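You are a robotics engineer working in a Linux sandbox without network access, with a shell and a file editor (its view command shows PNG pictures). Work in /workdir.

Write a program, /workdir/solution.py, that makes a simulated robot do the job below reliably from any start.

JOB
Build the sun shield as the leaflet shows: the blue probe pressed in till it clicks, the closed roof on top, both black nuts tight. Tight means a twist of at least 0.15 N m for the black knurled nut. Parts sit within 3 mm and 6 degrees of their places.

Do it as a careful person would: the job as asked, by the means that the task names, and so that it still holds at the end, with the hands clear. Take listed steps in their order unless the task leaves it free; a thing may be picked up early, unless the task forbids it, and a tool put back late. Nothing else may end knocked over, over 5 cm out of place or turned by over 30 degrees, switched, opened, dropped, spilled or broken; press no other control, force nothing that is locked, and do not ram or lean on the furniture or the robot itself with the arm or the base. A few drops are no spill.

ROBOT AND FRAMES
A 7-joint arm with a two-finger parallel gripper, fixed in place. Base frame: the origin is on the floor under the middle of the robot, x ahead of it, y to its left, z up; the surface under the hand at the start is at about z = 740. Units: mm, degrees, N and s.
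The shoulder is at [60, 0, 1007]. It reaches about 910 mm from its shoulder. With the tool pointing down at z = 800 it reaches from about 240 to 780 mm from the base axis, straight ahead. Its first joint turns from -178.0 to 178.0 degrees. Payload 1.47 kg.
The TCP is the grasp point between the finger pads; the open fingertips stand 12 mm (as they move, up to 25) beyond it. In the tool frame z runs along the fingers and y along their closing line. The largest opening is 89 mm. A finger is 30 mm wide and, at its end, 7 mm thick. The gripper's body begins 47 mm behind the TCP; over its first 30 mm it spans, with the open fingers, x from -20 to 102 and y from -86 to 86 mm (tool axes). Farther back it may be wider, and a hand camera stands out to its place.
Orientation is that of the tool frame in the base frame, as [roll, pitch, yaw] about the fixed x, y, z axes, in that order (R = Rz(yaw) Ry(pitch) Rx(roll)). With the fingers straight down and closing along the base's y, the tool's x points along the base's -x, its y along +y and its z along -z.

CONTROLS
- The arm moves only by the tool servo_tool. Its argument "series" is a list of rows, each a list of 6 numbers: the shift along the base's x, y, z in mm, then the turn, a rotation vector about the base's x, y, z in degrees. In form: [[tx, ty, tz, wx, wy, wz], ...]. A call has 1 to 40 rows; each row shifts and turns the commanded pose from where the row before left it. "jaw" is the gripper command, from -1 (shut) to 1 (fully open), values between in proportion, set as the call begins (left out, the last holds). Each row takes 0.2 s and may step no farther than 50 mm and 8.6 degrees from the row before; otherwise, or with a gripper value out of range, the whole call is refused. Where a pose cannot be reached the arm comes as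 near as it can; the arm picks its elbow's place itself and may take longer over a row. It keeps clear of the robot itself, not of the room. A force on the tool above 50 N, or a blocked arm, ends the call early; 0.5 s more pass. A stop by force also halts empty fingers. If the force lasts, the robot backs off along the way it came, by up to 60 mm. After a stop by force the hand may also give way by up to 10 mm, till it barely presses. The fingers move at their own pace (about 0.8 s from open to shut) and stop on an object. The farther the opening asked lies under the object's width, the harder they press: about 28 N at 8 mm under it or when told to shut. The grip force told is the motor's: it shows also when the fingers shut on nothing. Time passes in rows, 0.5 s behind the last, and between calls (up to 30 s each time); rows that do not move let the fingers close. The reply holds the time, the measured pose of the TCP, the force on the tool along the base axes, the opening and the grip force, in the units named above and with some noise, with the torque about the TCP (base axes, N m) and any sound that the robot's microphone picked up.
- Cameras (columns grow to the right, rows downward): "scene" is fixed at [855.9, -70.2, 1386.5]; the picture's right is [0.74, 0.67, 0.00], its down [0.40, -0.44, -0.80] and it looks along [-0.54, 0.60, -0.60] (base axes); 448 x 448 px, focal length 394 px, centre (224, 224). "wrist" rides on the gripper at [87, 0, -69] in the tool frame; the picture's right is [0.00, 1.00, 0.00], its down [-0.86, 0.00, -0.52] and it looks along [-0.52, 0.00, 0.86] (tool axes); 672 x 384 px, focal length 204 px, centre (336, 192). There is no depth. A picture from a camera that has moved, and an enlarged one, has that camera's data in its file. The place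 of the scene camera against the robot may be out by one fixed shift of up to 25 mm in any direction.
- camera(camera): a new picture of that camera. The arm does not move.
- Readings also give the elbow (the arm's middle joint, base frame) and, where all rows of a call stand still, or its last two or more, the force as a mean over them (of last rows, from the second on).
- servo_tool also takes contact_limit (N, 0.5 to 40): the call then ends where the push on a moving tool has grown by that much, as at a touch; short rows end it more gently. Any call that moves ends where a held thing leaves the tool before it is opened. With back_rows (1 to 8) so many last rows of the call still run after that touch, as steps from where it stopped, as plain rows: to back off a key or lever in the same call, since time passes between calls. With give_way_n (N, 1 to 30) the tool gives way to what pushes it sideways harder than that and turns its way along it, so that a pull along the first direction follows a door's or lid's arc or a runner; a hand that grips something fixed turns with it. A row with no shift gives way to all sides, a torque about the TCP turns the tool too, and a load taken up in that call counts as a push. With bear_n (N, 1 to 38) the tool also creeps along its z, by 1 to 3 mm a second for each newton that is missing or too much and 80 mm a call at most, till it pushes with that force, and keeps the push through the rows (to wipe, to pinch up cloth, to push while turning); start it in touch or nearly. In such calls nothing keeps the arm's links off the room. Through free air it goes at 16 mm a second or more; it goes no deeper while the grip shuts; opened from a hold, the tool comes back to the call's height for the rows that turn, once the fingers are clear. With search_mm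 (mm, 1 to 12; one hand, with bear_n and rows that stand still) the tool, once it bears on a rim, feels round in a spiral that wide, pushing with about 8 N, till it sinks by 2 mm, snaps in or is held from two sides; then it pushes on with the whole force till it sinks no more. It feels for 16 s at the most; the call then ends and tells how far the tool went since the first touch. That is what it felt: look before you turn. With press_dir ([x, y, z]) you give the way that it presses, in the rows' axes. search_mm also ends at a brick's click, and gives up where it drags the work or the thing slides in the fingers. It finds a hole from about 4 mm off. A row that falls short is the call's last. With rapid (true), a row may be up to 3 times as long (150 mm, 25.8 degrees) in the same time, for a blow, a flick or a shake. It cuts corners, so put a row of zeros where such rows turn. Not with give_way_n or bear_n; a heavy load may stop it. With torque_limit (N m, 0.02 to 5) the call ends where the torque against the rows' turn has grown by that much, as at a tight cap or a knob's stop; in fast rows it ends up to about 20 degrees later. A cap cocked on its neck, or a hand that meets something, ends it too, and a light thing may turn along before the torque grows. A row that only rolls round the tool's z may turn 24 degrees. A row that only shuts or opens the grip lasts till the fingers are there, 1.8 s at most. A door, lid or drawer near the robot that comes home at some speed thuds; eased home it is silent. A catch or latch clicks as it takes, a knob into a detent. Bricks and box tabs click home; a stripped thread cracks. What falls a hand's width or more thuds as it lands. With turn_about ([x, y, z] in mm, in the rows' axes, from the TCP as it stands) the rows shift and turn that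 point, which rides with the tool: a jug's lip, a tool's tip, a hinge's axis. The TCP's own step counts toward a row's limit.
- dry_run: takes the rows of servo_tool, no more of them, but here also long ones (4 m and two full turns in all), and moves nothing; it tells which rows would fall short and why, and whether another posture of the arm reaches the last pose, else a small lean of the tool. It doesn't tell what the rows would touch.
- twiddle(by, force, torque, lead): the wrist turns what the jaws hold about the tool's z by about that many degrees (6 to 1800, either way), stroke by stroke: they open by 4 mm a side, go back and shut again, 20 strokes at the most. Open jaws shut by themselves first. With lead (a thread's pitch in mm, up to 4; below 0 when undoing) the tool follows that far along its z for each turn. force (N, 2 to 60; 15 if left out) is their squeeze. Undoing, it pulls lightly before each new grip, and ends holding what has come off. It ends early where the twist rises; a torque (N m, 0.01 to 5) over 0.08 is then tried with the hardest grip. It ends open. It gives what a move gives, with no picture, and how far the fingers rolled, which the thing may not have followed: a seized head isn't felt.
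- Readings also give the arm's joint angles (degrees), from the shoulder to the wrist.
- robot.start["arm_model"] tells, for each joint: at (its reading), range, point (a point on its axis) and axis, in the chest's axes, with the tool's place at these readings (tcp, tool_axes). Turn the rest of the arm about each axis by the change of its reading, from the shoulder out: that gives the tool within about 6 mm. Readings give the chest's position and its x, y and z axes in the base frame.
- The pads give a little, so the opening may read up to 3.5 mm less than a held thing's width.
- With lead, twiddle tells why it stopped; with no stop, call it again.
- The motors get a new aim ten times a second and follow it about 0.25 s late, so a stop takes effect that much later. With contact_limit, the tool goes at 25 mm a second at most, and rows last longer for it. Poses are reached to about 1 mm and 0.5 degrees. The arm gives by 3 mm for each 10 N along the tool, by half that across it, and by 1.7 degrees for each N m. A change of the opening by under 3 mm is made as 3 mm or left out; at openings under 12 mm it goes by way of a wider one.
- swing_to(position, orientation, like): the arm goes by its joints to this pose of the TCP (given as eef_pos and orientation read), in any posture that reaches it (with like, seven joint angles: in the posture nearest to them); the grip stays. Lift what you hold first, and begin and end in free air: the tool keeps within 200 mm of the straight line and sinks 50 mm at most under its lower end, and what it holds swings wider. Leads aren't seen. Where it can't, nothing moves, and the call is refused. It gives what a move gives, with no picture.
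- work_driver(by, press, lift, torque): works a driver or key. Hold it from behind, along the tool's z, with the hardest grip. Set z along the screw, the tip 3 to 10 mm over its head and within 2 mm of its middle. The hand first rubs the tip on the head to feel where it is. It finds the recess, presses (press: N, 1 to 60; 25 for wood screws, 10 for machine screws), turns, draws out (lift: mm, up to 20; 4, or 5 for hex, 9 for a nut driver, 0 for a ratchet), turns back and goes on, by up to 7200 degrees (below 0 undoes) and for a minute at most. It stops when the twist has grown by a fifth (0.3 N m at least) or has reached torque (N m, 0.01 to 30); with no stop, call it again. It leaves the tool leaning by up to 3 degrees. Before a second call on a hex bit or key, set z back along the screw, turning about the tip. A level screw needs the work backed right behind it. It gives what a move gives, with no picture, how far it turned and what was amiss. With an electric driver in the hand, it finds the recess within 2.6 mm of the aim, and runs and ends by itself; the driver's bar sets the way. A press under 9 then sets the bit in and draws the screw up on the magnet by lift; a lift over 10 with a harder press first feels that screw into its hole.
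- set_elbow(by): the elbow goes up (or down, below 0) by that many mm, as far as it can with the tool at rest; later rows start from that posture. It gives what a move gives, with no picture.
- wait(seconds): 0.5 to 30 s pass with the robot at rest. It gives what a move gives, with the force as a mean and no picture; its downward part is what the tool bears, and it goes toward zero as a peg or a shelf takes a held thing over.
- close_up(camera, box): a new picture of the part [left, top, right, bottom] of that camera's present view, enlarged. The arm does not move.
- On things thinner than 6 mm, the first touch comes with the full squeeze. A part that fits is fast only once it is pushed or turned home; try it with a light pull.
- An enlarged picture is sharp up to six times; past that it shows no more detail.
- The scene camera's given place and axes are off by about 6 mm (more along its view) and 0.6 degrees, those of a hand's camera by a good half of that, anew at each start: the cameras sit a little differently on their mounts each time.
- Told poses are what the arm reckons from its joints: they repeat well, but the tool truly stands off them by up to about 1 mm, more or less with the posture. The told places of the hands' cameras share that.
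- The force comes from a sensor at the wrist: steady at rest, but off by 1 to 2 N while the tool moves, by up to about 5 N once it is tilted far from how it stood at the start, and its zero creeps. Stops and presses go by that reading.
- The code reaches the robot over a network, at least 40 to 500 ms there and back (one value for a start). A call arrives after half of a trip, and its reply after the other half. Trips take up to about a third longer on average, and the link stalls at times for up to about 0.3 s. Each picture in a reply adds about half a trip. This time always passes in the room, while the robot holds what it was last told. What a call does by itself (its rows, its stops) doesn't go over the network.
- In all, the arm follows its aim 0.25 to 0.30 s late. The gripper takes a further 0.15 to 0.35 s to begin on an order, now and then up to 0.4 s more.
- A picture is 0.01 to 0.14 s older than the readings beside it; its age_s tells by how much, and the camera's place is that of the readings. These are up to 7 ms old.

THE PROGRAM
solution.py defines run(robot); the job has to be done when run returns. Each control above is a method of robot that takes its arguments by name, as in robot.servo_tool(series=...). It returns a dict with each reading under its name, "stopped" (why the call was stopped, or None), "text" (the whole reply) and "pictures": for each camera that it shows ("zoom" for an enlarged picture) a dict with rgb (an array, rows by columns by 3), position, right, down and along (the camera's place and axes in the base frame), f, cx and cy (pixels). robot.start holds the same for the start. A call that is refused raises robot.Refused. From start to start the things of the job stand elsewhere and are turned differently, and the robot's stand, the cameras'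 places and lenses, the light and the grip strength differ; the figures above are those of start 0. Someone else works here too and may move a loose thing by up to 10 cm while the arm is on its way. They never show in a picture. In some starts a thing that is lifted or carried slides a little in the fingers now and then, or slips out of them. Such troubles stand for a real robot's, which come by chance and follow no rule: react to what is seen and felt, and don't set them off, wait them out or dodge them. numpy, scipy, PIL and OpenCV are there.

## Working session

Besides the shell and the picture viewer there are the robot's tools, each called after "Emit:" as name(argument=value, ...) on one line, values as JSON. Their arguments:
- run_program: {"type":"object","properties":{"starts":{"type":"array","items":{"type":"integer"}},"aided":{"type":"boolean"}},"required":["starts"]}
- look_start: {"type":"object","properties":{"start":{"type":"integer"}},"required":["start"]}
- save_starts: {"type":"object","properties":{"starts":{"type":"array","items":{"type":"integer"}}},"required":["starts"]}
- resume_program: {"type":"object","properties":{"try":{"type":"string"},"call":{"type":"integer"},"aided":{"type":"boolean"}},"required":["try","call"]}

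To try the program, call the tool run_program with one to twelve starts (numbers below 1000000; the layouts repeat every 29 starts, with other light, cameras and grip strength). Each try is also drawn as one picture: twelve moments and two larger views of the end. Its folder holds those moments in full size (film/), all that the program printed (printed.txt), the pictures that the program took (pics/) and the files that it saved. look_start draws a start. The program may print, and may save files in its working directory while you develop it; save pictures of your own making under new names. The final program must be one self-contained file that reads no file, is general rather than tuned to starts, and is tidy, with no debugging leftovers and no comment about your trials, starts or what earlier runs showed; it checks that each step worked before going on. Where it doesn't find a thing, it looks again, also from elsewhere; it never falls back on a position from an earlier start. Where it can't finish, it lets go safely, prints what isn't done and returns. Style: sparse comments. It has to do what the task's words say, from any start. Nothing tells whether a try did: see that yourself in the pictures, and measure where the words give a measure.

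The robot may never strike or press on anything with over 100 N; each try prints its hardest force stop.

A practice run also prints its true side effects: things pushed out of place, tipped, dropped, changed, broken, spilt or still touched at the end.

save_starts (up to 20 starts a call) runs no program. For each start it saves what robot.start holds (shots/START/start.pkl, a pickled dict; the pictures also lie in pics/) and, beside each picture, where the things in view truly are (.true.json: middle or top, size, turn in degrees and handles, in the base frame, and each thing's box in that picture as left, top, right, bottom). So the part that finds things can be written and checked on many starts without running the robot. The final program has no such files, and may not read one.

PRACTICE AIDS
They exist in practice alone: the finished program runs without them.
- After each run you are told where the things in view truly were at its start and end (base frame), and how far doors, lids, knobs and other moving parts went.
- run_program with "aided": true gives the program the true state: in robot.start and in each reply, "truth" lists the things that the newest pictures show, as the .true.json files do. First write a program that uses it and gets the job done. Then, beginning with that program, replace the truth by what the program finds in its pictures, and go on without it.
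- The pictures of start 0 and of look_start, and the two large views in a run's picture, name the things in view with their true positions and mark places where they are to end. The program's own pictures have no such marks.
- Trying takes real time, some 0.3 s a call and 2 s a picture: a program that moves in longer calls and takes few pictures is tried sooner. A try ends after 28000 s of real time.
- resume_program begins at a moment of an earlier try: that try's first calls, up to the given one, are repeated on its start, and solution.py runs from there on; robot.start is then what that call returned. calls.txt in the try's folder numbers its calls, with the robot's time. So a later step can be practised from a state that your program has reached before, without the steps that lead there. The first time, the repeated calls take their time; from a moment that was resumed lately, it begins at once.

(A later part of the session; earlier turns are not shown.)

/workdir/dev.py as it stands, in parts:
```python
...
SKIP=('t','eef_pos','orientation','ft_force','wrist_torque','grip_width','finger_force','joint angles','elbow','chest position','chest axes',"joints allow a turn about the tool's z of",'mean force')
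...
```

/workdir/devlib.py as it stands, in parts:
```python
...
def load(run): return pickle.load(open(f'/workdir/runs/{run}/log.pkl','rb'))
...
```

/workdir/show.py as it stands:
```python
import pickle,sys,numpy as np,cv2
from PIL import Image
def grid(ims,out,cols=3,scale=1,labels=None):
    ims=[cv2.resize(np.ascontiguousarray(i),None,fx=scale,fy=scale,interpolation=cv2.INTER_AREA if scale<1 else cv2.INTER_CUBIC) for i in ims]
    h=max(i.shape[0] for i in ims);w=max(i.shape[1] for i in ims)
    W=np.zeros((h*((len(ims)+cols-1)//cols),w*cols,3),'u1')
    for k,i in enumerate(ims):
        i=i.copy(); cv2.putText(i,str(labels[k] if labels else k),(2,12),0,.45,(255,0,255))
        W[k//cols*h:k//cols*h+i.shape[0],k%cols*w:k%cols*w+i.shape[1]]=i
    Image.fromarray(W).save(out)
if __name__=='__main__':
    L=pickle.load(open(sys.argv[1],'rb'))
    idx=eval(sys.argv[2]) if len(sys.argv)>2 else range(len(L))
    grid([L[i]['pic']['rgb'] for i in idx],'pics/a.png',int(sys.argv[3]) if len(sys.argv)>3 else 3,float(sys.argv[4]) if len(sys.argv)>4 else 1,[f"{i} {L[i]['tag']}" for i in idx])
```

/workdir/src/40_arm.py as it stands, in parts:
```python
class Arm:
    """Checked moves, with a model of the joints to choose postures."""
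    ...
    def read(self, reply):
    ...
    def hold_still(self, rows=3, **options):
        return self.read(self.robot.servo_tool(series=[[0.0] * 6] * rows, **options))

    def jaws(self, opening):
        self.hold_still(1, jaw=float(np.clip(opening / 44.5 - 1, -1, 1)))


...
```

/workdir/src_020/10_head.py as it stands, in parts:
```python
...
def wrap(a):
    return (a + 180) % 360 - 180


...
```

```bash
cd /workdir && cat src/70_job.py; cat mk.sh dev.py exp.py ed.py devlib.py ov.py; ls
```

```text
class Assembly:
    """The steps of the leaflet. Each first looks whether it is done, so that it can be repeated."""

    def __init__(self, robot):
        self.robot = robot
        self.bench = Bench(robot)
        self.hand = Hand(self.bench)
        self.arm, self.eye = self.bench.arm, self.bench.eye
        self.note = self.bench.note

    def facing_out(self, yaw):
        """Of a heading and its opposite, the one that points farther away from the robot."""
        return min((yaw, yaw + 180), key=lambda head: abs(wrap(head - self.arm.side(self.bench.stand.p))))

    def along_rods(self):
        return self.facing_out(self.bench.stand.yaw)

    def across_rods(self):
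        return self.facing_out(self.bench.stand.yaw + 90)

    def upright(self, place, head):
        """A seat at `place` for the held round part, rolled so that the hand points towards `head`."""
        R = attitude(head) @ self.hand.held.R
        swing = np.cross(R[:, 2], Z)
        angle = np.degrees(np.arctan2(np.linalg.norm(swing), R[2, 2]))
        return Pose(place, rot(angle * unit(swing + 1e-12)) @ R)

    def height(self):
        """The held part's height over the bench."""
        return (self.arm.tool @ self.hand.held).p[2] - self.bench.level

    def over(self, seat, height, dx=0, dy=0, turn=0):
        """The tool pose that holds the part at a height over its seat."""
        place = self.bench.point(seat.p + self.bench.stand.R @ [dx, dy, 0], height)
        return Pose(place, rot(turn * Z) @ seat.R) @ self.hand.held.inv()

    def enter(self, seat, mouth, force):
        """Feels for the held part's way into its seat, which it meets at height `mouth`."""
        arm, hand = self.arm, self.hand
        arm.tare()
        for offset in SEARCH:
            hand.measure()
            arm.settle(self.over(seat, mouth + 2.5, *offset))
            arm.press(force, 6)
            self.note('enter', offset, self.bench.stand.inv()((arm.tool @ hand.held).p), arm.force - arm.idle)
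            if not hand.holding():
                raise Retry(f'the {hand.part.kind} slipped out')
            if self.height() < mouth - 2.5:
                return
            arm.move(arm.aim.shifted(5 * Z))
        raise Retry(f'the {hand.part.kind} did not find its way in')

    def sink(self, height, limit):
        self.arm.lower(self.arm.tool.p[2] + height - self.height(), limit)
        self.note('sink', self.bench.stand.inv()((self.arm.tool @ self.hand.held).p), self.arm.force - self.arm.idle)

    def probe_gap(self):
        """How far the probe in the socket stands above its home, or None if the socket is empty."""
        bench, head = self.bench, self.across_rods()
        bench.track_stand(head)
        self.arm.jaws(89)
        bench.travel(self.eye.facing(bench.stand(PROBE_HOME * Z), attitude(head, 5), 260, 38))
        view = self.eye.close(bench.stand(55 * Z), 48)
        socket = fit_lying(view, stand_shape, bench.stand)[0].shifted(SOCKET_H * Z)

        def fitted(gap):
            probe = Pose((PROBE_HOME - SOCKET_H + gap) * Z)
            x, match = adjust(lambda x: [(view, view.cam, socket.nudged(x) @ probe, probe_shape)],
                              [0.3, 0.05, 3, 3, 5, 0.1], (5, 2.5, 1.2, 0.7))
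            self.note('probe gap', gap, bench.stand.inv()(socket.p), x, match)
            self.robot.log[-1]['fit'] = ('probe', (socket.nudged(x) @ probe).p, (socket.nudged(x) @ probe).R)
            return match, gap + x[2]

        match, gap = max(fitted(gap) for gap in (0, 4, 8))
        return gap if match > 0.5 else None

    def plug_in(self):
        arm, bench, hand = self.arm, self.bench, self.hand
        bench.track_stand(self.across_rods())
        hand.fetch('probe')
        head, mouth = self.across_rods(), SOCKET_H + PLUG_END
        bench.travel(self.over(self.upright(bench.stand.p, head), mouth + 12))
        # Seeing the socket in the same picture as the probe cancels the arm's error in this posture.
        stand, match = fit_lying(hand.measure(), stand_shape, bench.stand)
        self.note('socket', bench.stand.inv()(stand.p), match)
        if match < 0.3:
            raise Retry('the stand has moved')
        self.enter(self.upright(stand.p - 0.3 * heading(head), head), mouth, 9)
        arm.press(PUSH, 12)
        self.note('pressed', stand.inv()((arm.tool @ hand.held).p), arm.clicks)
        hand.release()
        arm.move(arm.aim.shifted(-20 * heading(head) + 10 * Z), 10)

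    def press_probe(self, gap):
        """Takes the standing probe by its cap, with the fingertips over its shoulder, and pushes."""
        arm, bench = self.arm, self.bench
        shoulder = bench.stand((PROBE_HOME + gap + 13) * Z)
        arm.jaws(24)
        bench.travel(pinch(shoulder, shoulder[2], self.along_rods(), 0, 12, 0))
        arm.tare()
        arm.jaws(0)
        arm.press(PUSH, gap + 6)
        self.note('pressed', bench.stand.inv()(arm.tool([0,0,24.9])), arm.clicks)
        arm.jaws(24)

    def insert_probe(self, again):
        gap = self.probe_gap() if again else None
        if gap is None:
            self.arm.clicks = 0
            self.plug_in()
            gap = self.probe_gap()
        if gap is not None and (gap > 2 or not self.arm.clicks):
            self.press_probe(gap)
            gap = self.probe_gap()
        if gap is None or gap > 2:
            raise Retry('the probe is not home')

    def shell_on(self, kind):
        """Whether the next shell lies in its place."""
        bench = self.bench
        view = bench.track_stand(self.along_rods())
        seat = bench.shell_seat(bench.stacked)
        pose, match = fit(view, KINDS[kind].shape, seat, [2, 2, 4, 1, 1, 2])
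        self.note('seated?', kind, seat.inv()(pose.p), rotvec(pose.R @ seat.R.T), match)
        self.robot.log[-1]['fit'] = (kind, pose.p, pose.R)
        return match > 0.5 and np.abs(pose.p - seat.p).max() < 3 and pose.R[2, 2] > 0.997

    def stack(self, kind, again):
        bench, hand = self.bench, self.hand
        if not (again and self.shell_on(kind)):
            head = self.along_rods()
            bench.track_stand(head)
            hand.fetch(kind)
            seat = bench.shell_seat(bench.stacked)
            if (seat @ hand.held.inv()).R[:, 0] @ heading(head) < 0:
                seat = flat(seat.p, seat.yaw + 180)
            bench.travel(self.over(seat, ROD_H + 14))
            bench.check_stand()
            self.enter(seat, ROD_H, 4)
            self.sink(seat.p[2] - bench.level - 3, 5)
            hand.release()
            if not self.shell_on(kind):
                raise Retry(f'the {kind} is not in its place')
        bench.stacked += 1

    def nut_on(self, x):
        """The pose of the nut on the rod at x, or None if the rod is bare."""
        bench = self.bench
        bench.track_stand(self.across_rods())
        seat = Pose(bench.stand([x, 0, ROOF_TOP]))
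        bench.travel(self.eye.facing(seat(8 * Z), attitude(self.across_rods()), 190, 35))
        return self.see_nut(seat, (2, 11))

    def see_nut(self, guess, lifts=(0,)):
        view = self.eye.close(guess(10 * Z), 24)
        pose, match = max((fit(view, nut_shape, guess.shifted(lift * Z), [0.7, 0.7, 3, 0.5, 0.5, 0.1]) for lift in lifts),
                          key=lambda result: result[1])
        self.note('nut', self.bench.stand.inv()(pose.p), rotvec(pose.R), match)
        self.robot.log[-1]['fit'] = ('nut', pose.p, pose.R)
        return Pose(pose.p) if match > 0.5 else None

    def set_nut(self, x):
        bench, hand = self.bench, self.hand
        head = self.across_rods()
        bench.track_stand(head)
        hand.fetch('nut')
        seat = self.upright(bench.stand([x, 0, ROD_H]), head)
        bench.travel(self.over(seat, ROD_H + 14))
        bench.check_stand()
        self.enter(seat, ROD_H, 4)
        self.sink(ROOF_TOP, 4)
        hand.release()

    def tighten(self, nut):
        arm, bench = self.arm, self.bench
        head = self.across_rods()
        arm.jaws(24 + SPARE)
        bench.travel(pinch(nut.p, nut.p[2] + 5, head, 0, 24, 0))
        for _ in range(14):
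            nut = self.see_nut(nut)
            if nut is None:
                raise Retry('the nut is out of sight')
            arm.settle(pinch(nut.p, nut.p[2] + 4, head, 0, 24, 0))
            reply = arm.read(self.robot.twiddle(by=360, torque=TORQUE, lead=PITCH))
            arm.aim = arm.tool
            if 'rose to the torque' in reply['text']:
                return
            arm.glide(Pose(arm.aim.p, attitude(head)))
            nut = nut.shifted(-PITCH * Z)
        raise Retry('the nut does not get tight')

    def fasten(self, x, again):
        nut = self.nut_on(x) if again else None
        if nut is None:
            self.set_nut(x)
            nut = self.nut_on(x)
        if nut is None:
            raise Retry('the nut is not on its rod')
        self.tighten(nut)
        nut = self.nut_on(x)
        if nut is None or nut.p[2] > self.bench.level + ROOF_TOP + 2:
            raise Retry('the nut is not down on the roof')

    def attempt(self, name, step):
        for count in range(ATTEMPTS):
            try:
                if self.hand.holding():
                    self.hand.put_down()
                self.hand.release()
                return step(count > 0)
            except Retry as trouble:
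                print(f'{name}: {trouble}; trying again.')
        raise GiveUp('too many attempts failed')

    def build(self):
        self.bench.find_stand()
        self.attempt('probe', self.insert_probe)
        for kind in ('ring', 'ring', 'ring', 'roof'):
            self.attempt(kind, lambda again: self.stack(kind, again))
        for x in (ROD_X, -ROD_X):
            self.attempt('nut', lambda again: self.fasten(x, again))
        for x in (ROD_X, -ROD_X):
            self.attempt('nut', lambda again: self.fasten(x, True))
cat src/[1-8]*.py dev.py ${1:-exp.py} > solution.py; python3 -c "compile(open('solution.py').read(),'s','exec')"


# ---- development harness ----
import pickle
np.set_printoptions(precision=2,suppress=True,linewidth=200)
SKIP=('t','eef_pos','orientation','ft_force','wrist_torque','grip_width','finger_force','joint angles','elbow','chest position','chest axes',"joints allow a turn about the tool's z of",'mean force')
class Spy:
    def __init__(s,robot):
        s._r=robot; s.start=robot.start; s.Refused=robot.Refused; s.log=[]; s.state=robot.start; s.n=0; s.out=open('trace.txt','w'); s.truth=robot.start.get('truth'); s.job=None
    def __getattr__(s,name):
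        def call(**kw):
            import sys
            r=getattr(s._r,name)(**kw); s.n+=1
            fr=sys._getframe(1); st=[]
            while fr and len(st)<4: st.append(fr.f_code.co_name); fr=fr.f_back
            if r.get('truth') is not None: s.truth=r['truth']
            if 'eef_pos' in r:
                s.state=r; extra=[l for l in r['text'].split('\n') if l.split(':')[0] not in SKIP]
                o={k:(np.round(v,2).tolist() if not isinstance(v,(str,bool)) else v) for k,v in kw.items() if k not in('series','position','orientation','like')}
                print(s.n,r['t'],name[:5],'<'.join(st[:3]),o or '',r['eef_pos'],r['orientation'],'F',r.get('mean force',r['ft_force']),r['wrist_torque'],'w',r['grip_width'],r['finger_force'],np.round(r['joint angles']).astype(int),extra or '',file=s.out,flush=True)
            for k,p in r['pictures'].items():
                m=s.job.eye.mount if s.job else None
                s.log.append(dict(n=s.n,tag='%d %s'%(s.n,st[2] if st[1] in('close','wide') else st[1]),pic=p,state={k:v for k,v in s.state.items() if k!='pictures'},truth=r.get('truth'),mount=m and (m.p,m.R),told=m and (s.job.eye.told_mount.p,s.job.eye.told_mount.R)))
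                print(s.n,'   pic',len(s.log)-1,'<'.join(st[:3]),file=s.out,flush=True)
            return r
        return call
    def save(s): pickle.dump(s.log,open('log.pkl','wb'))
def run(robot):
    spy=Spy(robot); job=Assembly(spy); spy.job=job
    try:
        job.build(); print('DONE')
    except GiveUp as e: print('GIVEUP',e)
    finally:
        spy.save()
def sub(f,a,b,cnt=1):
    f='/workdir/src/'+f; s=open(f).read(); assert a in s,(f,a); open(f,'w').write(s.replace(a,b,cnt))
def between(f,a,b,new):
    f='/workdir/src/'+f; s=open(f).read(); i=s.index(a); j=s.index(b,i+1) if b else len(s); open(f,'w').write(s[:i]+new+s[j:])
import pickle,json,glob,sys
exec(''.join(open(f).read() for f in sorted(glob.glob('/workdir/src/[1-8]*.py'))))
from show import grid
np.set_printoptions(precision=2,suppress=True,linewidth=200)
def load(run): return pickle.load(open(f'/workdir/runs/{run}/log.pkl','rb'))
def mkview(l):
    tool=Eye.told(l['pic'])@Pose(*l['told']).inv()
    v=View(l['pic'],tool@Pose(*l['mount'])); v.tool=tool; return v
def overlay(v,pose,shape,im=None,col=(255,0,0),up=1):
    if im is None: im=cv2.resize(v.rgb.astype('u1'),None,fx=up,fy=up,interpolation=cv2.INTER_CUBIC)
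    for e in shape(pose.inv()(v.cam.p)):
        if len(e.points):
            for q in (v.pixels(pose(e.points))+.5)*up-.5: cv2.circle(im,(int(q[0]*16),int(q[1]*16)),16,col,-1,cv2.LINE_AA,4)
    return im
from devlib import *
L=load(sys.argv[1]); idx=eval(sys.argv[2]); ims=[]
for i in idx:
    l=L[i]; im=l['pic']['rgb']
    if 'fit' in l: k,p,R=l['fit']; im=overlay(mkview(l),Pose(p,R),KINDS[k].shape)
    ims.append(im)
grid(ims,'pics/a.png',int(sys.argv[3]) if len(sys.argv)>3 else 3,float(sys.argv[4]) if len(sys.argv)>4 else .7,[f"{i} {L[i]['tag']}" for i in idx])
arm.py
dev.py
devlib.py
ed.py
exp.py
exp_enter.py
exp_press.py
exp_swing.py
g.py
ident.py
kin.py
lib0.py
lib1.py
mk.sh
mont.py
o.py
ov.py
pics
runs
shots
show.py
solution.py
src
src_020
start0
t_h.py
t_held.py
t_ident.py
t_ik.py
t_reach.py
t_rel.py
t_spot.py
t_sw.py
vis.py
x.pkl
```

```bash
cd /workdir && ls runs | tail -30; for r in 021_start34 021_start3; do echo == $r; grep -n "twidd" runs/$r/trace.txt | cut -c1-520; done; tail -5 runs/021_start3/calls.txt
```

```text
016_start2
016_start8
017_start8
018_start2
018_start8
019_start10
019_start2
019_start8
020_start0
020_start1
020_start10
020_start11
020_start3
020_start4
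020_start5
020_start6
020_start7
020_start9
021_start1
021_start10
021_start29
021_start3
021_start31
021_start34
021_start35
021_start37
021_start4
021_start40
021_start7
021_start9
== 021_start34
322:322 629.7 twidd tighten<fasten<<lambda> {'by': 360, 'torque': 0.22, 'lead': 0.7} [439.9, 366.1, 892.2] [179.8, -0.2, 44.8] F [0.46, -0.28, 0.13] [0.04, 0.09, 0.01] w 38.1 0.1 [ 35  15  10 111  -3  54   2] ['fingers rolled: 360.0', 'strokes: 4']
326:326 663.1 twidd tighten<fasten<<lambda> {'by': 360, 'torque': 0.22, 'lead': 0.7} [439.8, 366.5, 890.0] [179.5, 0.3, 44.4] F [0.02, -0.4, 0.38] [0.05, 0.0, 0.01] w 38.1 0.0 [ 31  16  14 110  -6  55   4] ['fingers rolled: 360.0', 'strokes: 4']
330:330 695.8 twidd tighten<fasten<<lambda> {'by': 360, 'torque': 0.22, 'lead': 0.7} [440.4, 366.2, 889.8] [179.9, -0.1, 44.5] F [-0.12, -0.31, 0.25] [0.05, 0.02, 0.02] w 38.1 0.0 [ 28  16  17 110  -6  54   4] ['fingers rolled: 360.0', 'strokes: 4']
335:335 729.5 twidd tighten<fasten<<lambda> {'by': 360, 'torque': 0.22, 'lead': 0.7} [440.2, 366.3, 888.9] [-179.4, 0.4, 44.8] F [0.19, -0.29, 0.31] [0.05, 0.05, 0.02] w 38.1 0.0 [ 27  17  19 110  -6  55   3] ['fingers rolled: 360.0', 'strokes: 4']
339:339 762.3 twidd tighten<fasten<<lambda> {'by': 360, 'torque': 0.22, 'lead': 0.7} [439.8, 365.7, 888.6] [-179.8, 0.0, 44.8] F [-0.11, -0.15, 0.21] [0.03, 0.0, 0.02] w 38.1 0.2 [ 26  16  19 111  -6  54   4] ['fingers rolled: 360.0', 'strokes: 4']
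346:346 798.8 twidd tighten<fasten<<lambda> {'by': 360, 'torque': 0.22, 'lead': 0.7} [440.3, 366.0, 886.8] [-179.7, 0.3, 44.7] F [-0.01, -0.53, 0.21] [0.09, 0.01, 0.02] w 38.1 0.2 [ 26  17  20 110  -7  54   4] ['fingers rolled: 360.0', 'strokes: 4']
350:350 819.6 twidd tighten<fasten<<lambda> {'by': 360, 'torque': 0.22, 'lead': 0.7} [439.9, 365.8, 886.4] [179.9, 0.0, 39.1] F [-0.08, -0.45, 0.42] [0.05, 0.0, 0.02] w 37.5 0.2 [ 26  17  19 111  -7  54  10] ['fingers rolled: 61.0', 'strokes: 2', 'stopped: the twist at the wrist rose to the torque asked for']
402:402 934.8 twidd tighten<fasten<<lambda> {'by': 360, 'torque': 0.22, 'lead': 0.7} [398.3, 408.9, 891.5] [-179.9, -0.1, 44.2] F [-0.26, -0.37, 0.04] [0.04, -0.03, 0.02] w 38.1 0.0 [ 41  16  10 110  -3  54   8] ['fingers rolled: 360.0', 'strokes: 4']
406:406 967.5 twidd tighten<fasten<<lambda> {'by': 360, 'torque': 0.22, 'lead': 0.7} [397.7, 408.3, 891.0] [-179.6, 0.4, 45.0] F [0.04, -0.29, 0.05] [0.04, 0.01, 0.02] w 38.1 0.0 [ 36  17  16 109  -5  55   9] ['fingers rolled: 360.0', 'strokes: 4']
410:410 1000.5 twidd tighten<fasten<<lambda> {'by': 360, 'torque': 0.22, 'lead': 0.7} [397.5, 408.7, 889.3] [-180.0, 0.4, 44.2] F [-0.11, -0.62, 0.26] [0.1, -0.01, 0.02] w 38.1 0.1 [ 33  17  18 109  -6  55  11] ['fingers rolled: 360.0', 'strokes: 4']
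414:414 1033.8 twidd tighten<fasten<<lambda> {'by': 360, 'torque': 0.22, 'lead': 0.7} [397.8, 409.0, 889.1] [-179.8, 0.3, 44.6] F [0.32, -0.21, 0.1] [0.03, 0.06, 0.01] w 37.5 0.0 [ 32  17  20 110  -7  55  11] ['fingers rolled: 360.0', 'strokes: 4']
418:418 1066.5 twidd tighten<fasten<<lambda> {'by': 360, 'torque': 0.22, 'lead': 0.7} [397.1, 408.8, 889.2] [-179.9, 0.4, 44.6] F [0.29, -0.88, 0.21] [0.11, 0.04, 0.02] w 37.5 0.1 [ 31  17  21 110  -7  55  11] ['fingers rolled: 360.0', 'strokes: 4']
422:422 1099.7 twidd tighten<fasten<<lambda> {'by': 360, 'torque': 0.22, 'lead': 0.7} [397.5, 409.4, 886.4] [179.8, 0.0, 44.7] F [0.27, -0.82, -0.04] [0.1, 0.03, 0.02] w 37.2 0.1 [ 31  17  22 110  -8  54  11] ['fingers rolled: 360.0', 'strokes: 4']
429:429 1122.6 twidd tighten<fasten<<lambda> {'by': 360, 'torque': 0.22, 'lead': 0.7} [396.5, 409.0, 887.0] [179.8, -0.3, 4.0] F [0.28, -0.66, 0.1] [0.1, 0.03, 0.02] w 36.9 0.1 [ 36  17  16 110  -6  54  51] ['fingers rolled: 23.0', 'strokes: 2', 'stopped: the twist at the wrist rose to the torque asked for']
445:445 1157.9 twidd tighten<fasten<<lambda> {'by': 360, 'torque': 0.22, 'lead': 0.7} [439.4, 366.3, 887.3] [180.0, -0.1, 30.2] F [0.25, -1.02, 0.32] [0.14, 0.04, 0.02] w 36.3 0.1 [ 43  16   1 111   0  54  14] ['fingers rolled: 1.0', 'strokes: 2', 'stopped: the twist at the wrist rose to the torque asked for']
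462:462 1206.8 twidd tighten<fasten<<lambda> {'by': 360, 'torque': 0.22, 'lead': 0.7} [399.4, 406.1, 887.3] [179.7, -0.1, 64.9] F [0.22, -0.74, 0.58] [0.09, 0.04, 0.02] w 36.9 0.0 [ 41  16  10 110  -4  54 -12] ['fingers rolled: 160.0', 'strokes: 4', 'stopped: the twist at the wrist rose to the torque asked for']
== 021_start3
272:272 425.4 twidd tighten<fasten<<lambda> {'by': 360, 'torque': 0.22, 'lead': 0.7} [476.0, 401.2, 891.4] [180.0, 0.2, -135.8] F [0.16, 0.26, 0.0] [-0.01, 0.02, -0.01] w 38.1 0.1 [ 66  27 -26  97  13  59 171] ['fingers rolled: 360.0', 'strokes: 3']
277:277 453.9 twidd tighten<fasten<<lambda> {'by': 360, 'torque': 0.22, 'lead': 0.7} [476.3, 401.2, 891.3] [179.7, 0.4, -135.7] F [0.2, -0.01, -0.18] [0.01, 0.02, 0.0] w 38.1 0.0 [ 65  26 -25  97  13  59 171] ['fingers rolled: 360.0', 'strokes: 3']
282:282 482.0 twidd tighten<fasten<<lambda> {'by': 360, 'torque': 0.22, 'lead': 0.7} [475.7, 400.8, 890.8] [180.0, -0.1, -135.4] F [0.12, -0.01, -0.19] [0.01, 0.01, 0.0] w 37.7 0.1 [ 65  27 -25  97  13  59 171] ['fingers rolled: 360.0', 'strokes: 3']
288:288 511.0 twidd tighten<fasten<<lambda> {'by': 360, 'torque': 0.22, 'lead': 0.7} [476.0, 400.8, 889.0] [179.8, 0.0, -135.6] F [0.01, 0.2, -0.13] [0.0, 0.01, 0.0] w 37.7 0.1 [ 65  27 -25  97  13  59 171] ['fingers rolled: 360.0', 'strokes: 3']
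293:293 539.1 twidd tighten<fasten<<lambda> {'by': 360, 'torque': 0.22, 'lead': 0.7} [476.3, 400.9, 888.9] [179.6, 0.2, -135.6] F [0.17, 0.17, -0.24] [-0.04, -0.02, 0.0] w 37.7 0.0 [ 64  27 -24  97  13  59 171] ['fingers rolled: 360.0', 'strokes: 3']
298:298 567.0 twidd tighten<fasten<<lambda> {'by': 360, 'torque': 0.22, 'lead': 0.7} [476.2, 400.7, 888.0] [179.8, 0.3, -135.5] F [0.29, 0.13, -0.18] [0.0, 0.01, 0.0] w 37.7 0.1 [ 64  26 -24  98  13  58 171] ['fingers rolled: 360.0', 'strokes: 3']
303:303 591.0 twidd tighten<fasten<<lambda> {'by': 360, 'torque': 0.22, 'lead': 0.7} [475.3, 400.0, 889.0] [179.9, -0.1, 44.8] F [0.31, 0.24, -0.21] [-0.03, 0.04, 0.01] w 35.7 0.1 [38 25  7 98 -4 58  2] ['fingers rolled: 50.0', 'strokes: 2', 'stopped: the twist at the wrist rose to the torque asked for']
356:356 687.8 twidd tighten<fasten<<lambda> {'by': 360, 'torque': 0.22, 'lead': 0.7} [433.9, 443.6, 892.7] [180.0, 0.1, 44.4] F [0.09, 0.45, -0.39] [-0.05, 0.01, 0.01] w 36.7 0.0 [42 25 10 96 -5 59  9] ['fingers rolled: 360.0', 'strokes: 4']
361:361 719.4 twidd tighten<fasten<<lambda> {'by': 360, 'torque': 0.22, 'lead': 0.7} [433.7, 443.2, 891.7] [-179.7, 0.1, 44.3] F [0.14, 0.16, -0.42] [-0.02, -0.03, -0.01] w 36.4 0.1 [38 26 14 96 -7 59 10] ['fingers rolled: 360.0', 'strokes: 4']
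366:366 750.9 twidd tighten<fasten<<lambda> {'by': 360, 'torque': 0.22, 'lead': 0.7} [433.5, 443.8, 890.4] [180.0, 0.1, 44.5] F [0.12, 0.13, -0.52] [-0.02, -0.02, 0.01] w 35.7 0.0 [36 26 16 96 -8 59 11] ['fingers rolled: 360.0', 'strokes: 4']
370:370 781.4 twidd tighten<fasten<<lambda> {'by': 360, 'torque': 0.22, 'lead': 0.7} [434.2, 444.2, 890.3] [-179.8, -0.1, 44.5] F [0.02, 0.16, -0.68] [-0.03, -0.03, 0.01] w 35.7 0.1 [35 26 18 96 -9 59 11] ['fingers rolled: 360.0', 'strokes: 4']
376:376 814.4 twidd tighten<fasten<<lambda> {'by': 360, 'torque': 0.22, 'lead': 0.7} [433.4, 443.7, 888.9] [180.0, 0.6, 44.4] F [-0.15, 0.21, -0.63] [-0.01, -0.07, 0.0] w 35.7 0.0 [35 27 18 96 -9 60 11] ['fingers rolled: 360.0', 'strokes: 4']
380:380 845.2 twidd tighten<fasten<<lambda> {'by': 360, 'torque': 0.22, 'lead': 0.7} [433.5, 443.6, 888.7] [-180.0, 0.0, 44.3] F [-0.1, 0.38, -0.68] [-0.05, -0.03, 0.01] w 35.7 0.1 [ 34  26  19  96 -10  59  12] ['fingers rolled: 360.0', 'strokes: 4']
385:385 860.5 twidd tighten<fasten<<lambda> {'by': 360, 'torque': 0.22, 'lead': 0.7} [433.2, 443.4, 887.9] [180.0, 0.0, 20.5] F [-0.23, 0.45, -0.71] [-0.04, -0.06, 0.0] w 35.7 0.1 [37 26 15 97 -8 58 34] ['fingers rolled: 10.0', 'strokes: 2', 'stopped: the twist at the wrist rose to the torque asked for']
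400:400 888.1 twidd tighten<fasten<<lambda> {'by': 360, 'torque': 0.22, 'lead': 0.7} [475.7, 401.2, 888.2] [179.8, -0.1, 38.6] F [-0.2, 0.46, -0.52] [-0.05, -0.03, -0.01] w 35.7 0.0 [44 25  0 97  0 58  6] ['fingers rolled: 1.0', 'strokes: 2', 'stopped: the twist at the wrist rose to the torque asked for']
416:416 918.2 twidd tighten<fasten<<lambda> {'by': 360, 'torque': 0.22, 'lead': 0.7} [433.2, 443.5, 888.7] [-179.9, 0.0, 15.7] F [-0.1, 0.52, -0.59] [-0.05, -0.03, 0.0] w 37.7 0.0 [52 25 -2 97  1 58 34] ['fingers rolled: 21.0', 'strokes: 2', 'stopped: the twist at the wrist rose to the torque asked for']
417 919.5 s servo_tool
418 921.0 s swing_to
419 921.1 s close_up
420 922.8 s swing_to
421 922.9 s close_up
```

```bash
cd /workdir && cat exp_press.py | head -40; sed -n 340,356p runs/021_start34/trace.txt | cut -c1-330; sed -n 343,352p runs/021_start34/calls.txt
```

```text
def run(robot):
    arm=Arm(robot); S=flat([453.5,494.1,740.3],-45)
    def tr(tag):
        r=robot.camera(camera='scene')
        t=[x for x in r['truth'] if 'probe' in x['name'] and 'holder' not in x['name']] if isinstance(r['truth'],list) else r['truth']
        print(tag,S.inv()(arm.tool([0,0,tip_reach(arm.width)])),arm.force,arm.clicked,[(x['centre'],x['yaw'],x['tilt']) for x in t],[l for l in arm.reply['text'].splitlines() if l.split(':')[0] not in SKIP])
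    tr('start')
    arm.go(arm.aim.shifted(40*Z)); tr('up')
    G=Pose(S((98.5+tip_reach(0)+4)*Z),attitude(45))
    arm.swing(G.shifted(30*Z)); arm.move(G)
    for lim in (4,10,15,20,30,38):
        arm.feel(G.shifted(-55*Z),lim,1.5); tr('feel %d'%lim)
        if arm.clicked: break
    arm.go(arm.aim.shifted(60*Z)); tr('up')
340 763.6 servo go<<genexpr><glide  [439.8, 365.7, 888.6] [-179.8, 0.0, 44.8] F [-0.1, -0.2, 0.3] [0.02, -0.01, 0.02] w 38.1 0.1 [ 26  16  19 111  -6  54   4] 
341    pic 99 close<see_nut<tighten
342 765.6 servo go<move<settle  [439.8, 365.8, 887.5] [-179.9, 0.0, 44.8] F [0.0, -0.5, 0.1] [0.06, 0.01, 0.02] w 38.1 0.2 [ 26  16  19 111  -6  54   4] 
343 766.9 servo go<move<settle  [439.8, 365.8, 887.6] [-179.8, 0.0, 44.8] F [0.1, -0.4, 0.1] [0.05, 0.02, 0.02] w 38.1 0.1 [ 26  16  19 111  -6  54   4] 
344 768.1 servo go<move<settle  [440.5, 364.4, 888.8] [-179.8, 0.0, 44.8] F [0.1, -0.7, 0.4] [0.09, 0.03, 0.01] w 38.1 0.1 [ 26  16  19 111  -6  54   4] 
345 769.4 servo go<move<settle  [439.4, 365.8, 887.3] [-179.9, 0.0, 44.8] F [0.2, -0.6, 0.4] [0.08, 0.03, 0.02] w 38.1 0.2 [ 26  16  19 111  -6  54   4] 
346 798.8 twidd tighten<fasten<<lambda> {'by': 360, 'torque': 0.22, 'lead': 0.7} [440.3, 366.0, 886.8] [-179.7, 0.3, 44.7] F [-0.01, -0.53, 0.21] [0.09, 0.01, 0.02] w 38.1 0.2 [ 26  17  20 110  -7  54   4] ['fingers rolled: 360.0', 'strokes: 4']
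347 800.1 servo go<<genexpr><glide  [440.3, 366.0, 886.8] [-179.7, 0.3, 44.7] F [0.1, -0.5, 0.1] [0.07, 0.02, 0.02] w 38.1 0.0 [ 26  17  20 110  -7  54   4] 
348    pic 100 close<see_nut<tighten
349 802.1 servo go<move<settle  [440.2, 364.9, 886.8] [-179.7, 0.3, 44.7] F [-0.4, -0.5, 0.2] [0.07, -0.04, 0.02] w 38.1 0.0 [ 26  17  20 110  -7  54   4] 
350 819.6 twidd tighten<fasten<<lambda> {'by': 360, 'torque': 0.22, 'lead': 0.7} [439.9, 365.8, 886.4] [179.9, 0.0, 39.1] F [-0.08, -0.45, 0.42] [0.05, 0.0, 0.02] w 37.5 0.2 [ 26  17  19 111  -7  54  10] ['fingers rolled: 61.0', 'strokes: 2', 'stopped: the twist at the wrist rose to the torque asked for']
351 821.3 servo go<rise<travel  [440.1, 365.9, 945.6] [179.9, -0.1, 39.1] F [0.1, -0.6, 0.0] [0.09, 0.03, 0.02] w 37.5 0.0 [ 26  13  20 106  -5  62   8] 
352 823.0 swing swing<travel<view_stand  [359.9, 328.2, 965.0] [179.9, -4.1, 44.8] F [0.7, -0.8, 0.1] [0.11, 0.1, 0.03] w 37.5 0.1 [ 46  -7   2 126   0  57   3] 
353    pic 101 close<view_stand<track_stand
354 825.6 swing swing<travel<nut_on  [456.5, 379.0, 952.9] [179.9, 0.0, 44.7] F [0.1, -0.4, 0.1] [0.05, 0.02, 0.02] w 37.5 0.1 [ 43  16   0 100   0  65  -1] 
355    pic 102 close<see_nut<nut_on
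356 828.2 swing swing<travel<view_stand  [360.4, 327.6, 964.6] [179.9, -4.0, 44.7] F [0.2, -0.7, 0.4] [0.09, 0.05, 0.03] w 37.5 0.1 [ 45  -7   3 126   0  57   3] 
343 766.9 s servo_tool
344 768.1 s servo_tool
345 769.4 s servo_tool
346 798.8 s twiddle
347 800.1 s servo_tool
348 800.6 s close_up
349 802.1 s servo_tool
350 819.6 s twiddle
351 821.3 s servo_tool
352 823.0 s swing_to
```

```bash
cd /workdir && cat > exp_tq.py <<'EOF'
def run(robot):
    arm=Arm(robot)
    def tr(tag):
        r=robot.camera(camera='wrist')
        print(tag,[(x['name'],x['centre'],x['yaw']) for x in r['truth'] if 'nut' in x['name'] or 'stand' in x['name']])
    def show(tag):
        r=arm.reply
        print(tag,r['t'],r['eef_pos'],r['orientation'],r.get('mean force',r['ft_force']),r['wrist_torque'],r['grip_width'],r['finger_force'],[l for l in r['text'].splitlines() if l.split(':')[0] not in SKIP])
    tr('start'); arm.hold_still(); show('idle')
    arm.jaws(0); arm.hold_still(); show('grip')
    for i in range(30):
        arm.read(robot.servo_tool(series=[[0,0,0,0,0,-2]]*2+[[0]*6]*2)); show(i)
        if i%3==2: tr(i)
    for i in range(10):
        arm.read(robot.servo_tool(series=[[0,0,0,0,0,1.5]]*2+[[0]*6]*2)); show('back%d'%i)
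        if i%3==2: tr(i)
EOF
sh mk.sh exp_tq.py
```

```text
(no output)
```

Emit:
resume_program(try="021_start34", call=349, aided=true)

```text
start 34: the program ran to its end; ended at 894 s after 57 calls; force stops 0; side effects: sh nut is still touched; picture: runs/022_start34/film.png
truly, at the start (base frame, mm): white louvre ring middle [207.0, 510.0, 749.0], turned -42.0 degrees; white louvre ring middle [315.0, 550.0, 749.0], turned 57.0 degrees; white louvre ring middle [307.0, 330.0, 749.0], turned -44.0 degrees; white shield roof middle [479.0, 520.0, 749.0], turned 38.0 degrees; blue air probe middle [547.0, 332.0, 747.0], turned -21.0 degrees; black knurled nut middle [269.0, 433.0, 747.0], turned -58.0 degrees; black knurled nut middle [524.0, 290.0, 747.0], turned 140.0 degrees; shield stand middle [419.0, 387.0, 805.0], turned -45.0 degrees; wooden probe holder middle [433.0, 225.0, 747.0], turned -45.0 degrees; shield leaflet middle [665.0, 651.0, 873.0], turned -49.0 degrees
truly, at the end (base frame, mm): white louvre ring middle [434.0, 398.0, 831.0], turned -79.0 degrees; white louvre ring middle [434.0, 398.0, 813.0], turned 101.0 degrees; white louvre ring middle [433.0, 397.0, 795.0], turned -78.0 degrees; white shield roof middle [434.0, 398.0, 849.0], turned 101.0 degrees; black knurled nut middle [269.0, 433.0, 747.0], turned -58.0 degrees; black knurled nut middle [440.0, 368.0, 865.0], turned 43.0 degrees; shield stand middle [434.0, 398.0, 805.0], turned -78.0 degrees; wooden probe holder middle [433.0, 225.0, 747.0], turned -45.0 degrees; shield leaflet middle [665.0, 651.0, 873.0], turned -49.0 degrees; scrap tray middle [329.0, 718.0, 754.0], turned -45.0 degrees
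, 393.0, 805.0], -72.0)]
24 861.7 [439.2, 366.0, 886.8] [-179.6, 0.1, -55.3] [-2.09, 2.92, 0.33] [0.17, 0.1, 0.12] 23.1 24.1 []
25 863.6 [439.6, 365.6, 886.8] [-179.4, 0.0, -59.3] [-1.33, 2.37, 0.3] [0.12, -0.14, 0.12] 23.1 24.1 []
26 865.5 [439.9, 364.8, 886.9] [-179.7, -0.1, -63.3] [-0.66, 0.66, 0.26] [0.15, 0.04, 0.15] 23.1 24.0 []
26 [('black knurled nut', [269.0, 433.0, 747.0], -58.0), ('black knurled nut', [440.0, 364.0, 865.0], 29.0), ('shield stand', [436.0, 394.0, 805.0], -82.0)]
27 868.2 [439.1, 365.7, 887.1] [-179.7, -0.2, -67.0] [-2.81, -0.42, 0.53] [0.03, -0.04, 0.16] 23.1 23.8 []
28 870.0 [439.3, 366.6, 887.0] [-179.4, 0.0, -71.1] [-1.97, 2.52, 0.1] [0.19, -0.07, 0.14] 23.1 24.0 []
29 871.9 [440.0, 366.3, 887.2] [-179.6, 0.0, -75.4] [-0.81, 3.3, 0.66] [0.17, 0.02, 0.04] 23.1 23.8 []
29 [('black knurled nut', [269.0, 433.0, 747.0], -58.0), ('black knurled nut', [440.0, 366.0, 865.0], 16.0), ('shield stand', [442.0, 396.0, 805.0], -92.0)]
back0 874.4 [439.9, 366.3, 887.1] [-179.6, 0.1, -72.6] [-0.91, 2.31, 0.1] [0.15, 0.08, -0.04] 23.1 23.6 []
back1 876.3 [440.1, 365.2, 887.0] [-179.7, 0.0, -69.7] [-0.51, 1.15, -0.17] [0.19, 0.11, -0.16] 23.1 23.4 []
back2 878.1 [440.4, 365.0, 887.0] [-179.7, 0.1, -66.6] [0.7, 0.22, 0.28] [0.2, -0.05, -0.11] 23.1 23.6 []
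2 [('black knurled nut', [269.0, 433.0, 747.0], -58.0), ('black knurled nut', [441.0, 365.0, 865.0], 23.0), ('shield stand', [440.0, 395.0, 805.0], -88.0)]
back3 880.7 [440.6, 365.2, 887.0] [-179.8, 0.0, -63.7] [1.09, -0.07, 0.08] [0.12, 0.0, -0.1] 23.1 24.5 []
back4 882.6 [440.6, 365.1, 887.0] [-179.7, 0.0, -60.6] [0.1, -0.27, 0.0] [0.0, 0.05, -0.1] 23.1 24.4 []
back5 884.5 [440.8, 365.1, 887.1] [-179.7, 0.0, -57.9] [0.73, -0.07, 0.0] [0.12, -0.01, -0.17] 23.1 24.1 []
5 [('black knurled nut', [269.0, 433.0, 747.0], -58.0), ('black knurled nut', [441.0, 365.0, 865.0], 31.0), ('shield stand', [440.0, 395.0, 805.0], -87.0)]
back6 887.1 [440.6, 365.4, 887.1] [-179.7, 0.0, -54.8] [2.94, 0.07, 0.29] [0.12, 0.02, -0.07] 23.1 24.3 []
back7 889.0 [439.9, 366.9, 887.4] [-179.7, 0.0, -51.7] [2.56, 2.19, 0.27] [0.17, 0.04, -0.08] 23.1 23.9 []
back8 890.8 [439.8, 367.9, 887.4] [-179.7, 0.0, -48.4] [2.1, 3.71, 0.37] [0.23, 0.07, -0.08] 23.1 23.8 []
8 [('black knurled nut', [269.0, 433.0, 747.0], -58.0), ('black knurled nut', [440.0, 368.0, 865.0], 40.0), ('shield stand', [435.0, 398.0, 805.0], -81.0)]
back9 893.5 [439.3, 367.5, 887.4] [-179.5, 0.1, -45.5] [1.63, 4.71, 0.47] [0.08, 0.02, -0.07] 23.1 23.3 []
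```

```bash
cd /workdir && cut -c1-220 runs/022_start34/printed.txt | head -42
```

```text
start [('black knurled nut', [269.0, 433.0, 747.0], -58.0), ('black knurled nut', [440.0, 366.0, 865.0], 120.0), ('shield stand', [419.0, 387.0, 805.0], -45.0)]
idle 804.7 [440.2, 365.0, 886.8] [-179.7, 0.3, 44.7] [-0.37, -0.65, 0.21] [0.09, -0.04, 0.02] 38.1 0.0 []
grip 808.3 [439.5, 365.3, 886.9] [179.9, -0.1, 44.8] [-1.59, 0.96, 0.33] [0.11, 0.08, 0.02] 24.9 24.2 []
0 810.2 [439.7, 365.1, 886.9] [180.0, -0.1, 40.7] [-2.22, 1.81, 0.18] [0.11, 0.02, 0.06] 24.9 24.0 []
1 812.0 [439.5, 365.2, 886.9] [-180.0, 0.0, 36.6] [-3.05, 1.08, 0.25] [0.04, 0.03, 0.12] 24.9 24.3 []
2 813.9 [439.5, 365.3, 886.8] [-179.9, 0.1, 32.8] [-2.76, 1.17, 0.49] [0.08, 0.01, 0.07] 24.3 23.7 []
2 [('black knurled nut', [269.0, 433.0, 747.0], -58.0), ('black knurled nut', [440.0, 366.0, 865.0], 110.0), ('shield stand', [419.0, 387.0, 805.0], -45.0)]
3 816.5 [439.4, 365.2, 886.8] [-179.8, 0.1, 28.8] [-2.3, 1.87, -0.02] [0.06, -0.05, 0.07] 24.3 23.5 []
4 818.3 [439.3, 365.2, 886.8] [-179.7, -0.1, 24.6] [-2.43, 1.81, 0.46] [0.16, 0.01, 0.0] 23.7 23.7 []
5 820.2 [439.2, 365.2, 886.7] [-179.7, 0.0, 20.8] [-3.14, 0.95, 0.72] [0.09, 0.02, 0.03] 23.1 24.0 []
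5 [('black knurled nut', [269.0, 433.0, 747.0], -58.0), ('black knurled nut', [441.0, 366.0, 865.0], 109.0), ('shield stand', [419.0, 387.0, 805.0], -45.0)]
6 822.8 [439.3, 365.2, 886.7] [-179.8, 0.1, 16.7] [-2.24, 2.07, 0.26] [0.0, 0.04, 0.05] 23.1 23.4 []
7 824.7 [439.2, 365.4, 886.7] [-179.8, 0.0, 12.8] [-2.21, 1.81, 0.49] [0.11, 0.05, 0.09] 23.1 24.3 []
8 826.6 [439.5, 365.2, 886.7] [-179.9, 0.0, 8.8] [-2.16, 2.33, 0.62] [0.02, 0.02, 0.08] 23.1 24.4 []
8 [('black knurled nut', [269.0, 433.0, 747.0], -58.0), ('black knurled nut', [441.0, 365.0, 865.0], 98.0), ('shield stand', [420.0, 387.0, 805.0], -46.0)]
9 829.2 [439.7, 365.1, 886.7] [-180.0, -0.1, 4.6] [-1.55, 1.89, 0.54] [-0.02, -0.04, 0.1] 23.1 24.0 []
10 831.0 [440.1, 364.8, 886.5] [179.9, -0.1, 0.6] [-0.11, 0.9, 0.75] [0.03, 0.06, 0.13] 23.1 23.5 []
11 832.9 [440.1, 364.8, 886.5] [180.0, -0.1, -3.4] [0.21, -0.1, 0.32] [0.05, 0.02, 0.1] 23.1 24.2 []
11 [('black knurled nut', [269.0, 433.0, 747.0], -58.0), ('black knurled nut', [441.0, 365.0, 865.0], 86.0), ('shield stand', [421.0, 387.0, 805.0], -48.0)]
12 835.5 [440.1, 364.9, 886.4] [-179.9, -0.1, -7.3] [0.13, -0.38, 0.34] [0.09, 0.06, 0.12] 23.1 23.8 []
13 837.3 [440.1, 364.9, 886.4] [-179.9, -0.1, -11.1] [-0.05, -0.26, 0.66] [-0.01, -0.02, 0.13] 23.1 23.7 []
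14 840.0 [439.9, 364.7, 886.4] [-179.9, -0.1, -15.3] [0.08, -1.04, 0.56] [0.18, -0.03, 0.07] 23.1 24.1 []
14 [('black knurled nut', [269.0, 433.0, 747.0], -58.0), ('black knurled nut', [441.0, 364.0, 865.0], 75.0), ('shield stand', [421.0, 387.0, 805.0], -48.0)]
15 842.6 [439.6, 364.7, 886.5] [-179.9, -0.1, -19.0] [-2.48, -1.97, 0.27] [0.16, 0.06, 0.13] 23.1 23.8 []
16 844.5 [439.1, 365.3, 886.7] [-179.9, 0.1, -23.3] [-3.32, -0.48, -0.13] [0.09, -0.05, 0.18] 23.1 23.7 []
17 846.3 [438.8, 366.4, 886.8] [-179.6, 0.3, -26.9] [-3.82, 0.92, 0.47] [0.28, -0.04, 0.14] 23.1 24.5 []
17 [('black knurled nut', [269.0, 433.0, 747.0], -58.0), ('black knurled nut', [440.0, 366.0, 865.0], 64.0), ('shield stand', [422.0, 390.0, 805.0], -53.0)]
18 849.0 [438.9, 366.8, 886.7] [-179.7, 0.1, -31.3] [-2.24, 2.2, -0.11] [0.05, 0.0, 0.08] 23.1 23.9 []
19 850.9 [439.2, 366.6, 886.7] [-179.6, 0.1, -35.2] [-2.11, 1.76, 0.02] [0.17, -0.06, 0.07] 23.1 23.1 []
20 852.7 [439.2, 366.0, 886.8] [-179.4, -0.1, -39.1] [-2.75, 1.43, 0.24] [0.21, -0.13, 0.12] 23.1 23.5 []
20 [('black knurled nut', [269.0, 433.0, 747.0], -58.0), ('black knurled nut', [440.0, 365.0, 865.0], 52.0), ('shield stand', [427.0, 392.0, 805.0], -63.0)]
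21 855.4 [439.7, 365.8, 886.8] [-179.6, 0.1, -43.2] [-0.83, 2.91, 0.28] [0.06, 0.0, 0.03] 23.1 23.7 []
22 857.2 [439.8, 365.7, 886.8] [-179.7, -0.1, -47.0] [-2.3, 1.57, 0.61] [0.17, -0.11, 0.14] 23.1 23.8 []
23 859.0 [439.7, 365.3, 886.7] [-179.6, -0.1, -51.4] [-2.29, -0.44, 0.17] [0.13, 0.0, 0.16] 23.1 23.9 []
23 [('black knurled nut', [269.0, 433.0, 747.0], -58.0), ('black knurled nut', [440.0, 364.0, 865.0], 40.0), ('shield stand', [431.0, 393.0, 805.0], -72.0)]
24 861.7 [439.2, 366.0, 886.8] [-179.6, 0.1, -55.3] [-2.09, 2.92, 0.33] [0.17, 0.1, 0.12] 23.1 24.1 []
25 863.6 [439.6, 365.6, 886.8] [-179.4, 0.0, -59.3] [-1.33, 2.37, 0.3] [0.12, -0.14, 0.12] 23.1 24.1 []
26 865.5 [439.9, 364.8, 886.9] [-179.7, -0.1, -63.3] [-0.66, 0.66, 0.26] [0.15, 0.04, 0.15] 23.1 24.0 []
26 [('black knurled nut', [269.0, 433.0, 747.0], -58.0), ('black knurled nut', [440.0, 364.0, 865.0], 29.0), ('shield stand', [436.0, 394.0, 805.0], -82.0)]
27 868.2 [439.1, 365.7, 887.1] [-179.7, -0.2, -67.0] [-2.81, -0.42, 0.53] [0.03, -0.04, 0.16] 23.1 23.8 []
28 870.0 [439.3, 366.6, 887.0] [-179.4, 0.0, -71.1] [-1.97, 2.52, 0.1] [0.19, -0.07, 0.14] 23.1 24.0 []
29 871.9 [440.0, 366.3, 887.2] [-179.6, 0.0, -75.4] [-0.81, 3.3, 0.66] [0.17, 0.02, 0.04] 23.1 23.8 []
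```

```bash
cd /workdir && cat > exp_tq.py <<'EOF'
def run(robot):
    arm=Arm(robot)
    def tr(tag):
        r=robot.camera(camera='wrist')
        T={x['name']:x for x in r['truth'] if x['centre'][2]>800}
        n,s=T['black knurled nut'],T['shield stand']
        print('   ',tag,n['centre'],s['centre'],s['yaw'],'rel',wrap(n['yaw']-s['yaw']))
    def show(tag):
        r=arm.reply
        print(tag,r['eef_pos'],r['orientation'][2],r.get('mean force',r['ft_force']),r['wrist_torque'],r['grip_width'],[l for l in r['text'].splitlines() if l.split(':')[0] not in SKIP] or '')
    tr('start'); arm.hold_still(); show('idle'); print(arm.reply['text'])
    arm.jaws(0); arm.hold_still(); show('grip')
    arm.hold_still(8,bear_n=15); show('bear')
    for i in range(20):
        arm.read(robot.servo_tool(series=[[0,0,0,0,0,-2]]*3+[[0]*6]*6,bear_n=15)); show(i)
        tr(i)
        if abs(arm.reply['wrist_torque'][2])>0.38: break
    for i in range(8):
        arm.read(robot.servo_tool(series=[[0,0,0,0,0,1.5]]*3+[[0]*6]*6,bear_n=15)); show('back%d'%i)
        tr(i)
EOF
sh mk.sh exp_tq.py; python3 - <<'EOF'
from devlib import *
for run in ('021_start34','021_start3'):
  L=load(run)
  for l in L:
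    if l['n']>270 and l['truth'] and 'see_nut' in l['tag']:
        T=l['truth']; s=[x for x in T if 'stand' in x['name']]
        if s: print(l['tag'],[(x['centre'],wrap(x['yaw']-s[0]['yaw'])) for x in T if 'nut' in x['name'] and x['centre'][2]>800],s[0]['yaw'])
EOF
```

```text
276 see_nut [] -45.0
316 see_nut [([440.0, 366.0, 869.0], 163.0)] -45.0
320 see_nut [([440.0, 366.0, 869.0], 163.0)] -45.0
324 see_nut [([440.0, 366.0, 868.0], 163.0)] -45.0
328 see_nut [([440.0, 366.0, 868.0], 163.0)] -45.0
332 see_nut [([440.0, 366.0, 867.0], 163.0)] -45.0
337 see_nut [([440.0, 366.0, 866.0], 163.0)] -45.0
341 see_nut [([440.0, 366.0, 866.0], 164.0)] -45.0
348 see_nut [([440.0, 366.0, 865.0], 165.0)] -45.0
355 see_nut [([440.0, 366.0, 865.0], 128.0)] -45.0
395 see_nut [([398.0, 408.0, 869.0], -28.0), ([440.0, 366.0, 865.0], 128.0)] -45.0
399 see_nut [([398.0, 408.0, 869.0], -28.0), ([440.0, 366.0, 865.0], 128.0)] -45.0
404 see_nut [([398.0, 408.0, 868.0], -29.0), ([440.0, 366.0, 865.0], 128.0)] -45.0
408 see_nut [([398.0, 408.0, 868.0], -30.0), ([440.0, 366.0, 865.0], 129.0)] -45.0
412 see_nut [([398.0, 409.0, 867.0], -31.0), ([440.0, 366.0, 865.0], 129.0)] -45.0
416 see_nut [([398.0, 409.0, 866.0], -33.0), ([440.0, 366.0, 865.0], 129.0)] -45.0
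420 see_nut [([398.0, 409.0, 866.0], -34.0), ([440.0, 366.0, 865.0], 129.0)] -45.0
424 see_nut [([397.0, 409.0, 865.0], -36.0), ([440.0, 366.0, 865.0], 129.0)] -45.0
434 see_nut [([397.0, 409.0, 865.0], -80.0), ([440.0, 366.0, 865.0], 129.0)] -45.0
438 see_nut [([397.0, 409.0, 865.0], -80.0), ([440.0, 366.0, 865.0], 129.0)] -45.0
442 see_nut [([397.0, 409.0, 865.0], -80.0), ([440.0, 366.0, 865.0], 129.0)] -45.0
450 see_nut [([397.0, 409.0, 865.0], -80.0), ([440.0, 366.0, 865.0], 120.0)] -45.0
454 see_nut [([397.0, 409.0, 865.0], -80.0), ([440.0, 366.0, 865.0], 120.0)] -45.0
458 see_nut [([397.0, 409.0, 865.0], -80.0), ([440.0, 366.0, 865.0], 120.0)] -45.0
275 see_nut [([475.0, 402.0, 868.0], 164.0)] -45.0
280 see_nut [([475.0, 401.0, 868.0], 164.0)] -45.0
285 see_nut [([475.0, 401.0, 867.0], 166.0)] -45.0
291 see_nut [([475.0, 401.0, 866.0], 167.0)] -45.0
296 see_nut [([475.0, 401.0, 866.0], 170.0)] -46.0
301 see_nut [([475.0, 401.0, 865.0], -180.0)] -46.0
308 see_nut [([475.0, 401.0, 865.0], 136.0)] -46.0
350 see_nut [([475.0, 401.0, 865.0], 136.0), ([433.0, 444.0, 869.0], 98.0)] -46.0
354 see_nut [([475.0, 401.0, 865.0], 136.0), ([433.0, 444.0, 869.0], 98.0)] -46.0
358 see_nut [([475.0, 401.0, 865.0], 136.0), ([433.0, 444.0, 868.0], 95.0)] -46.0
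363 see_nut [([475.0, 401.0, 865.0], 136.0), ([433.0, 444.0, 868.0], 91.0)] -46.0
368 see_nut [([475.0, 401.0, 865.0], 136.0), ([433.0, 444.0, 867.0], 91.0)] -46.0
372 see_nut [([475.0, 401.0, 865.0], 136.0), ([433.0, 444.0, 866.0], 91.0)] -46.0
378 see_nut [([475.0, 401.0, 865.0], 135.0), ([433.0, 444.0, 866.0], 89.0)] -45.0
382 see_nut [([475.0, 401.0, 865.0], 135.0), ([433.0, 444.0, 865.0], 89.0)] -45.0
390 see_nut [([475.0, 401.0, 865.0], 135.0), ([433.0, 444.0, 865.0], 65.0)] -45.0
394 see_nut [([475.0, 401.0, 865.0], 135.0), ([433.0, 444.0, 865.0], 65.0)] -45.0
398 see_nut [([475.0, 401.0, 865.0], 135.0), ([433.0, 444.0, 865.0], 65.0)] -45.0
405 see_nut [([475.0, 401.0, 865.0], 129.0), ([433.0, 444.0, 865.0], 65.0)] -45.0
409 see_nut [([475.0, 401.0, 865.0], 129.0), ([433.0, 444.0, 865.0], 65.0)] -45.0
413 see_nut [([475.0, 401.0, 865.0], 129.0), ([433.0, 444.0, 865.0], 65.0)] -45.0
421 see_nut [([475.0, 401.0, 865.0], 129.0), ([433.0, 444.0, 865.0], 60.0)] -45.0
```

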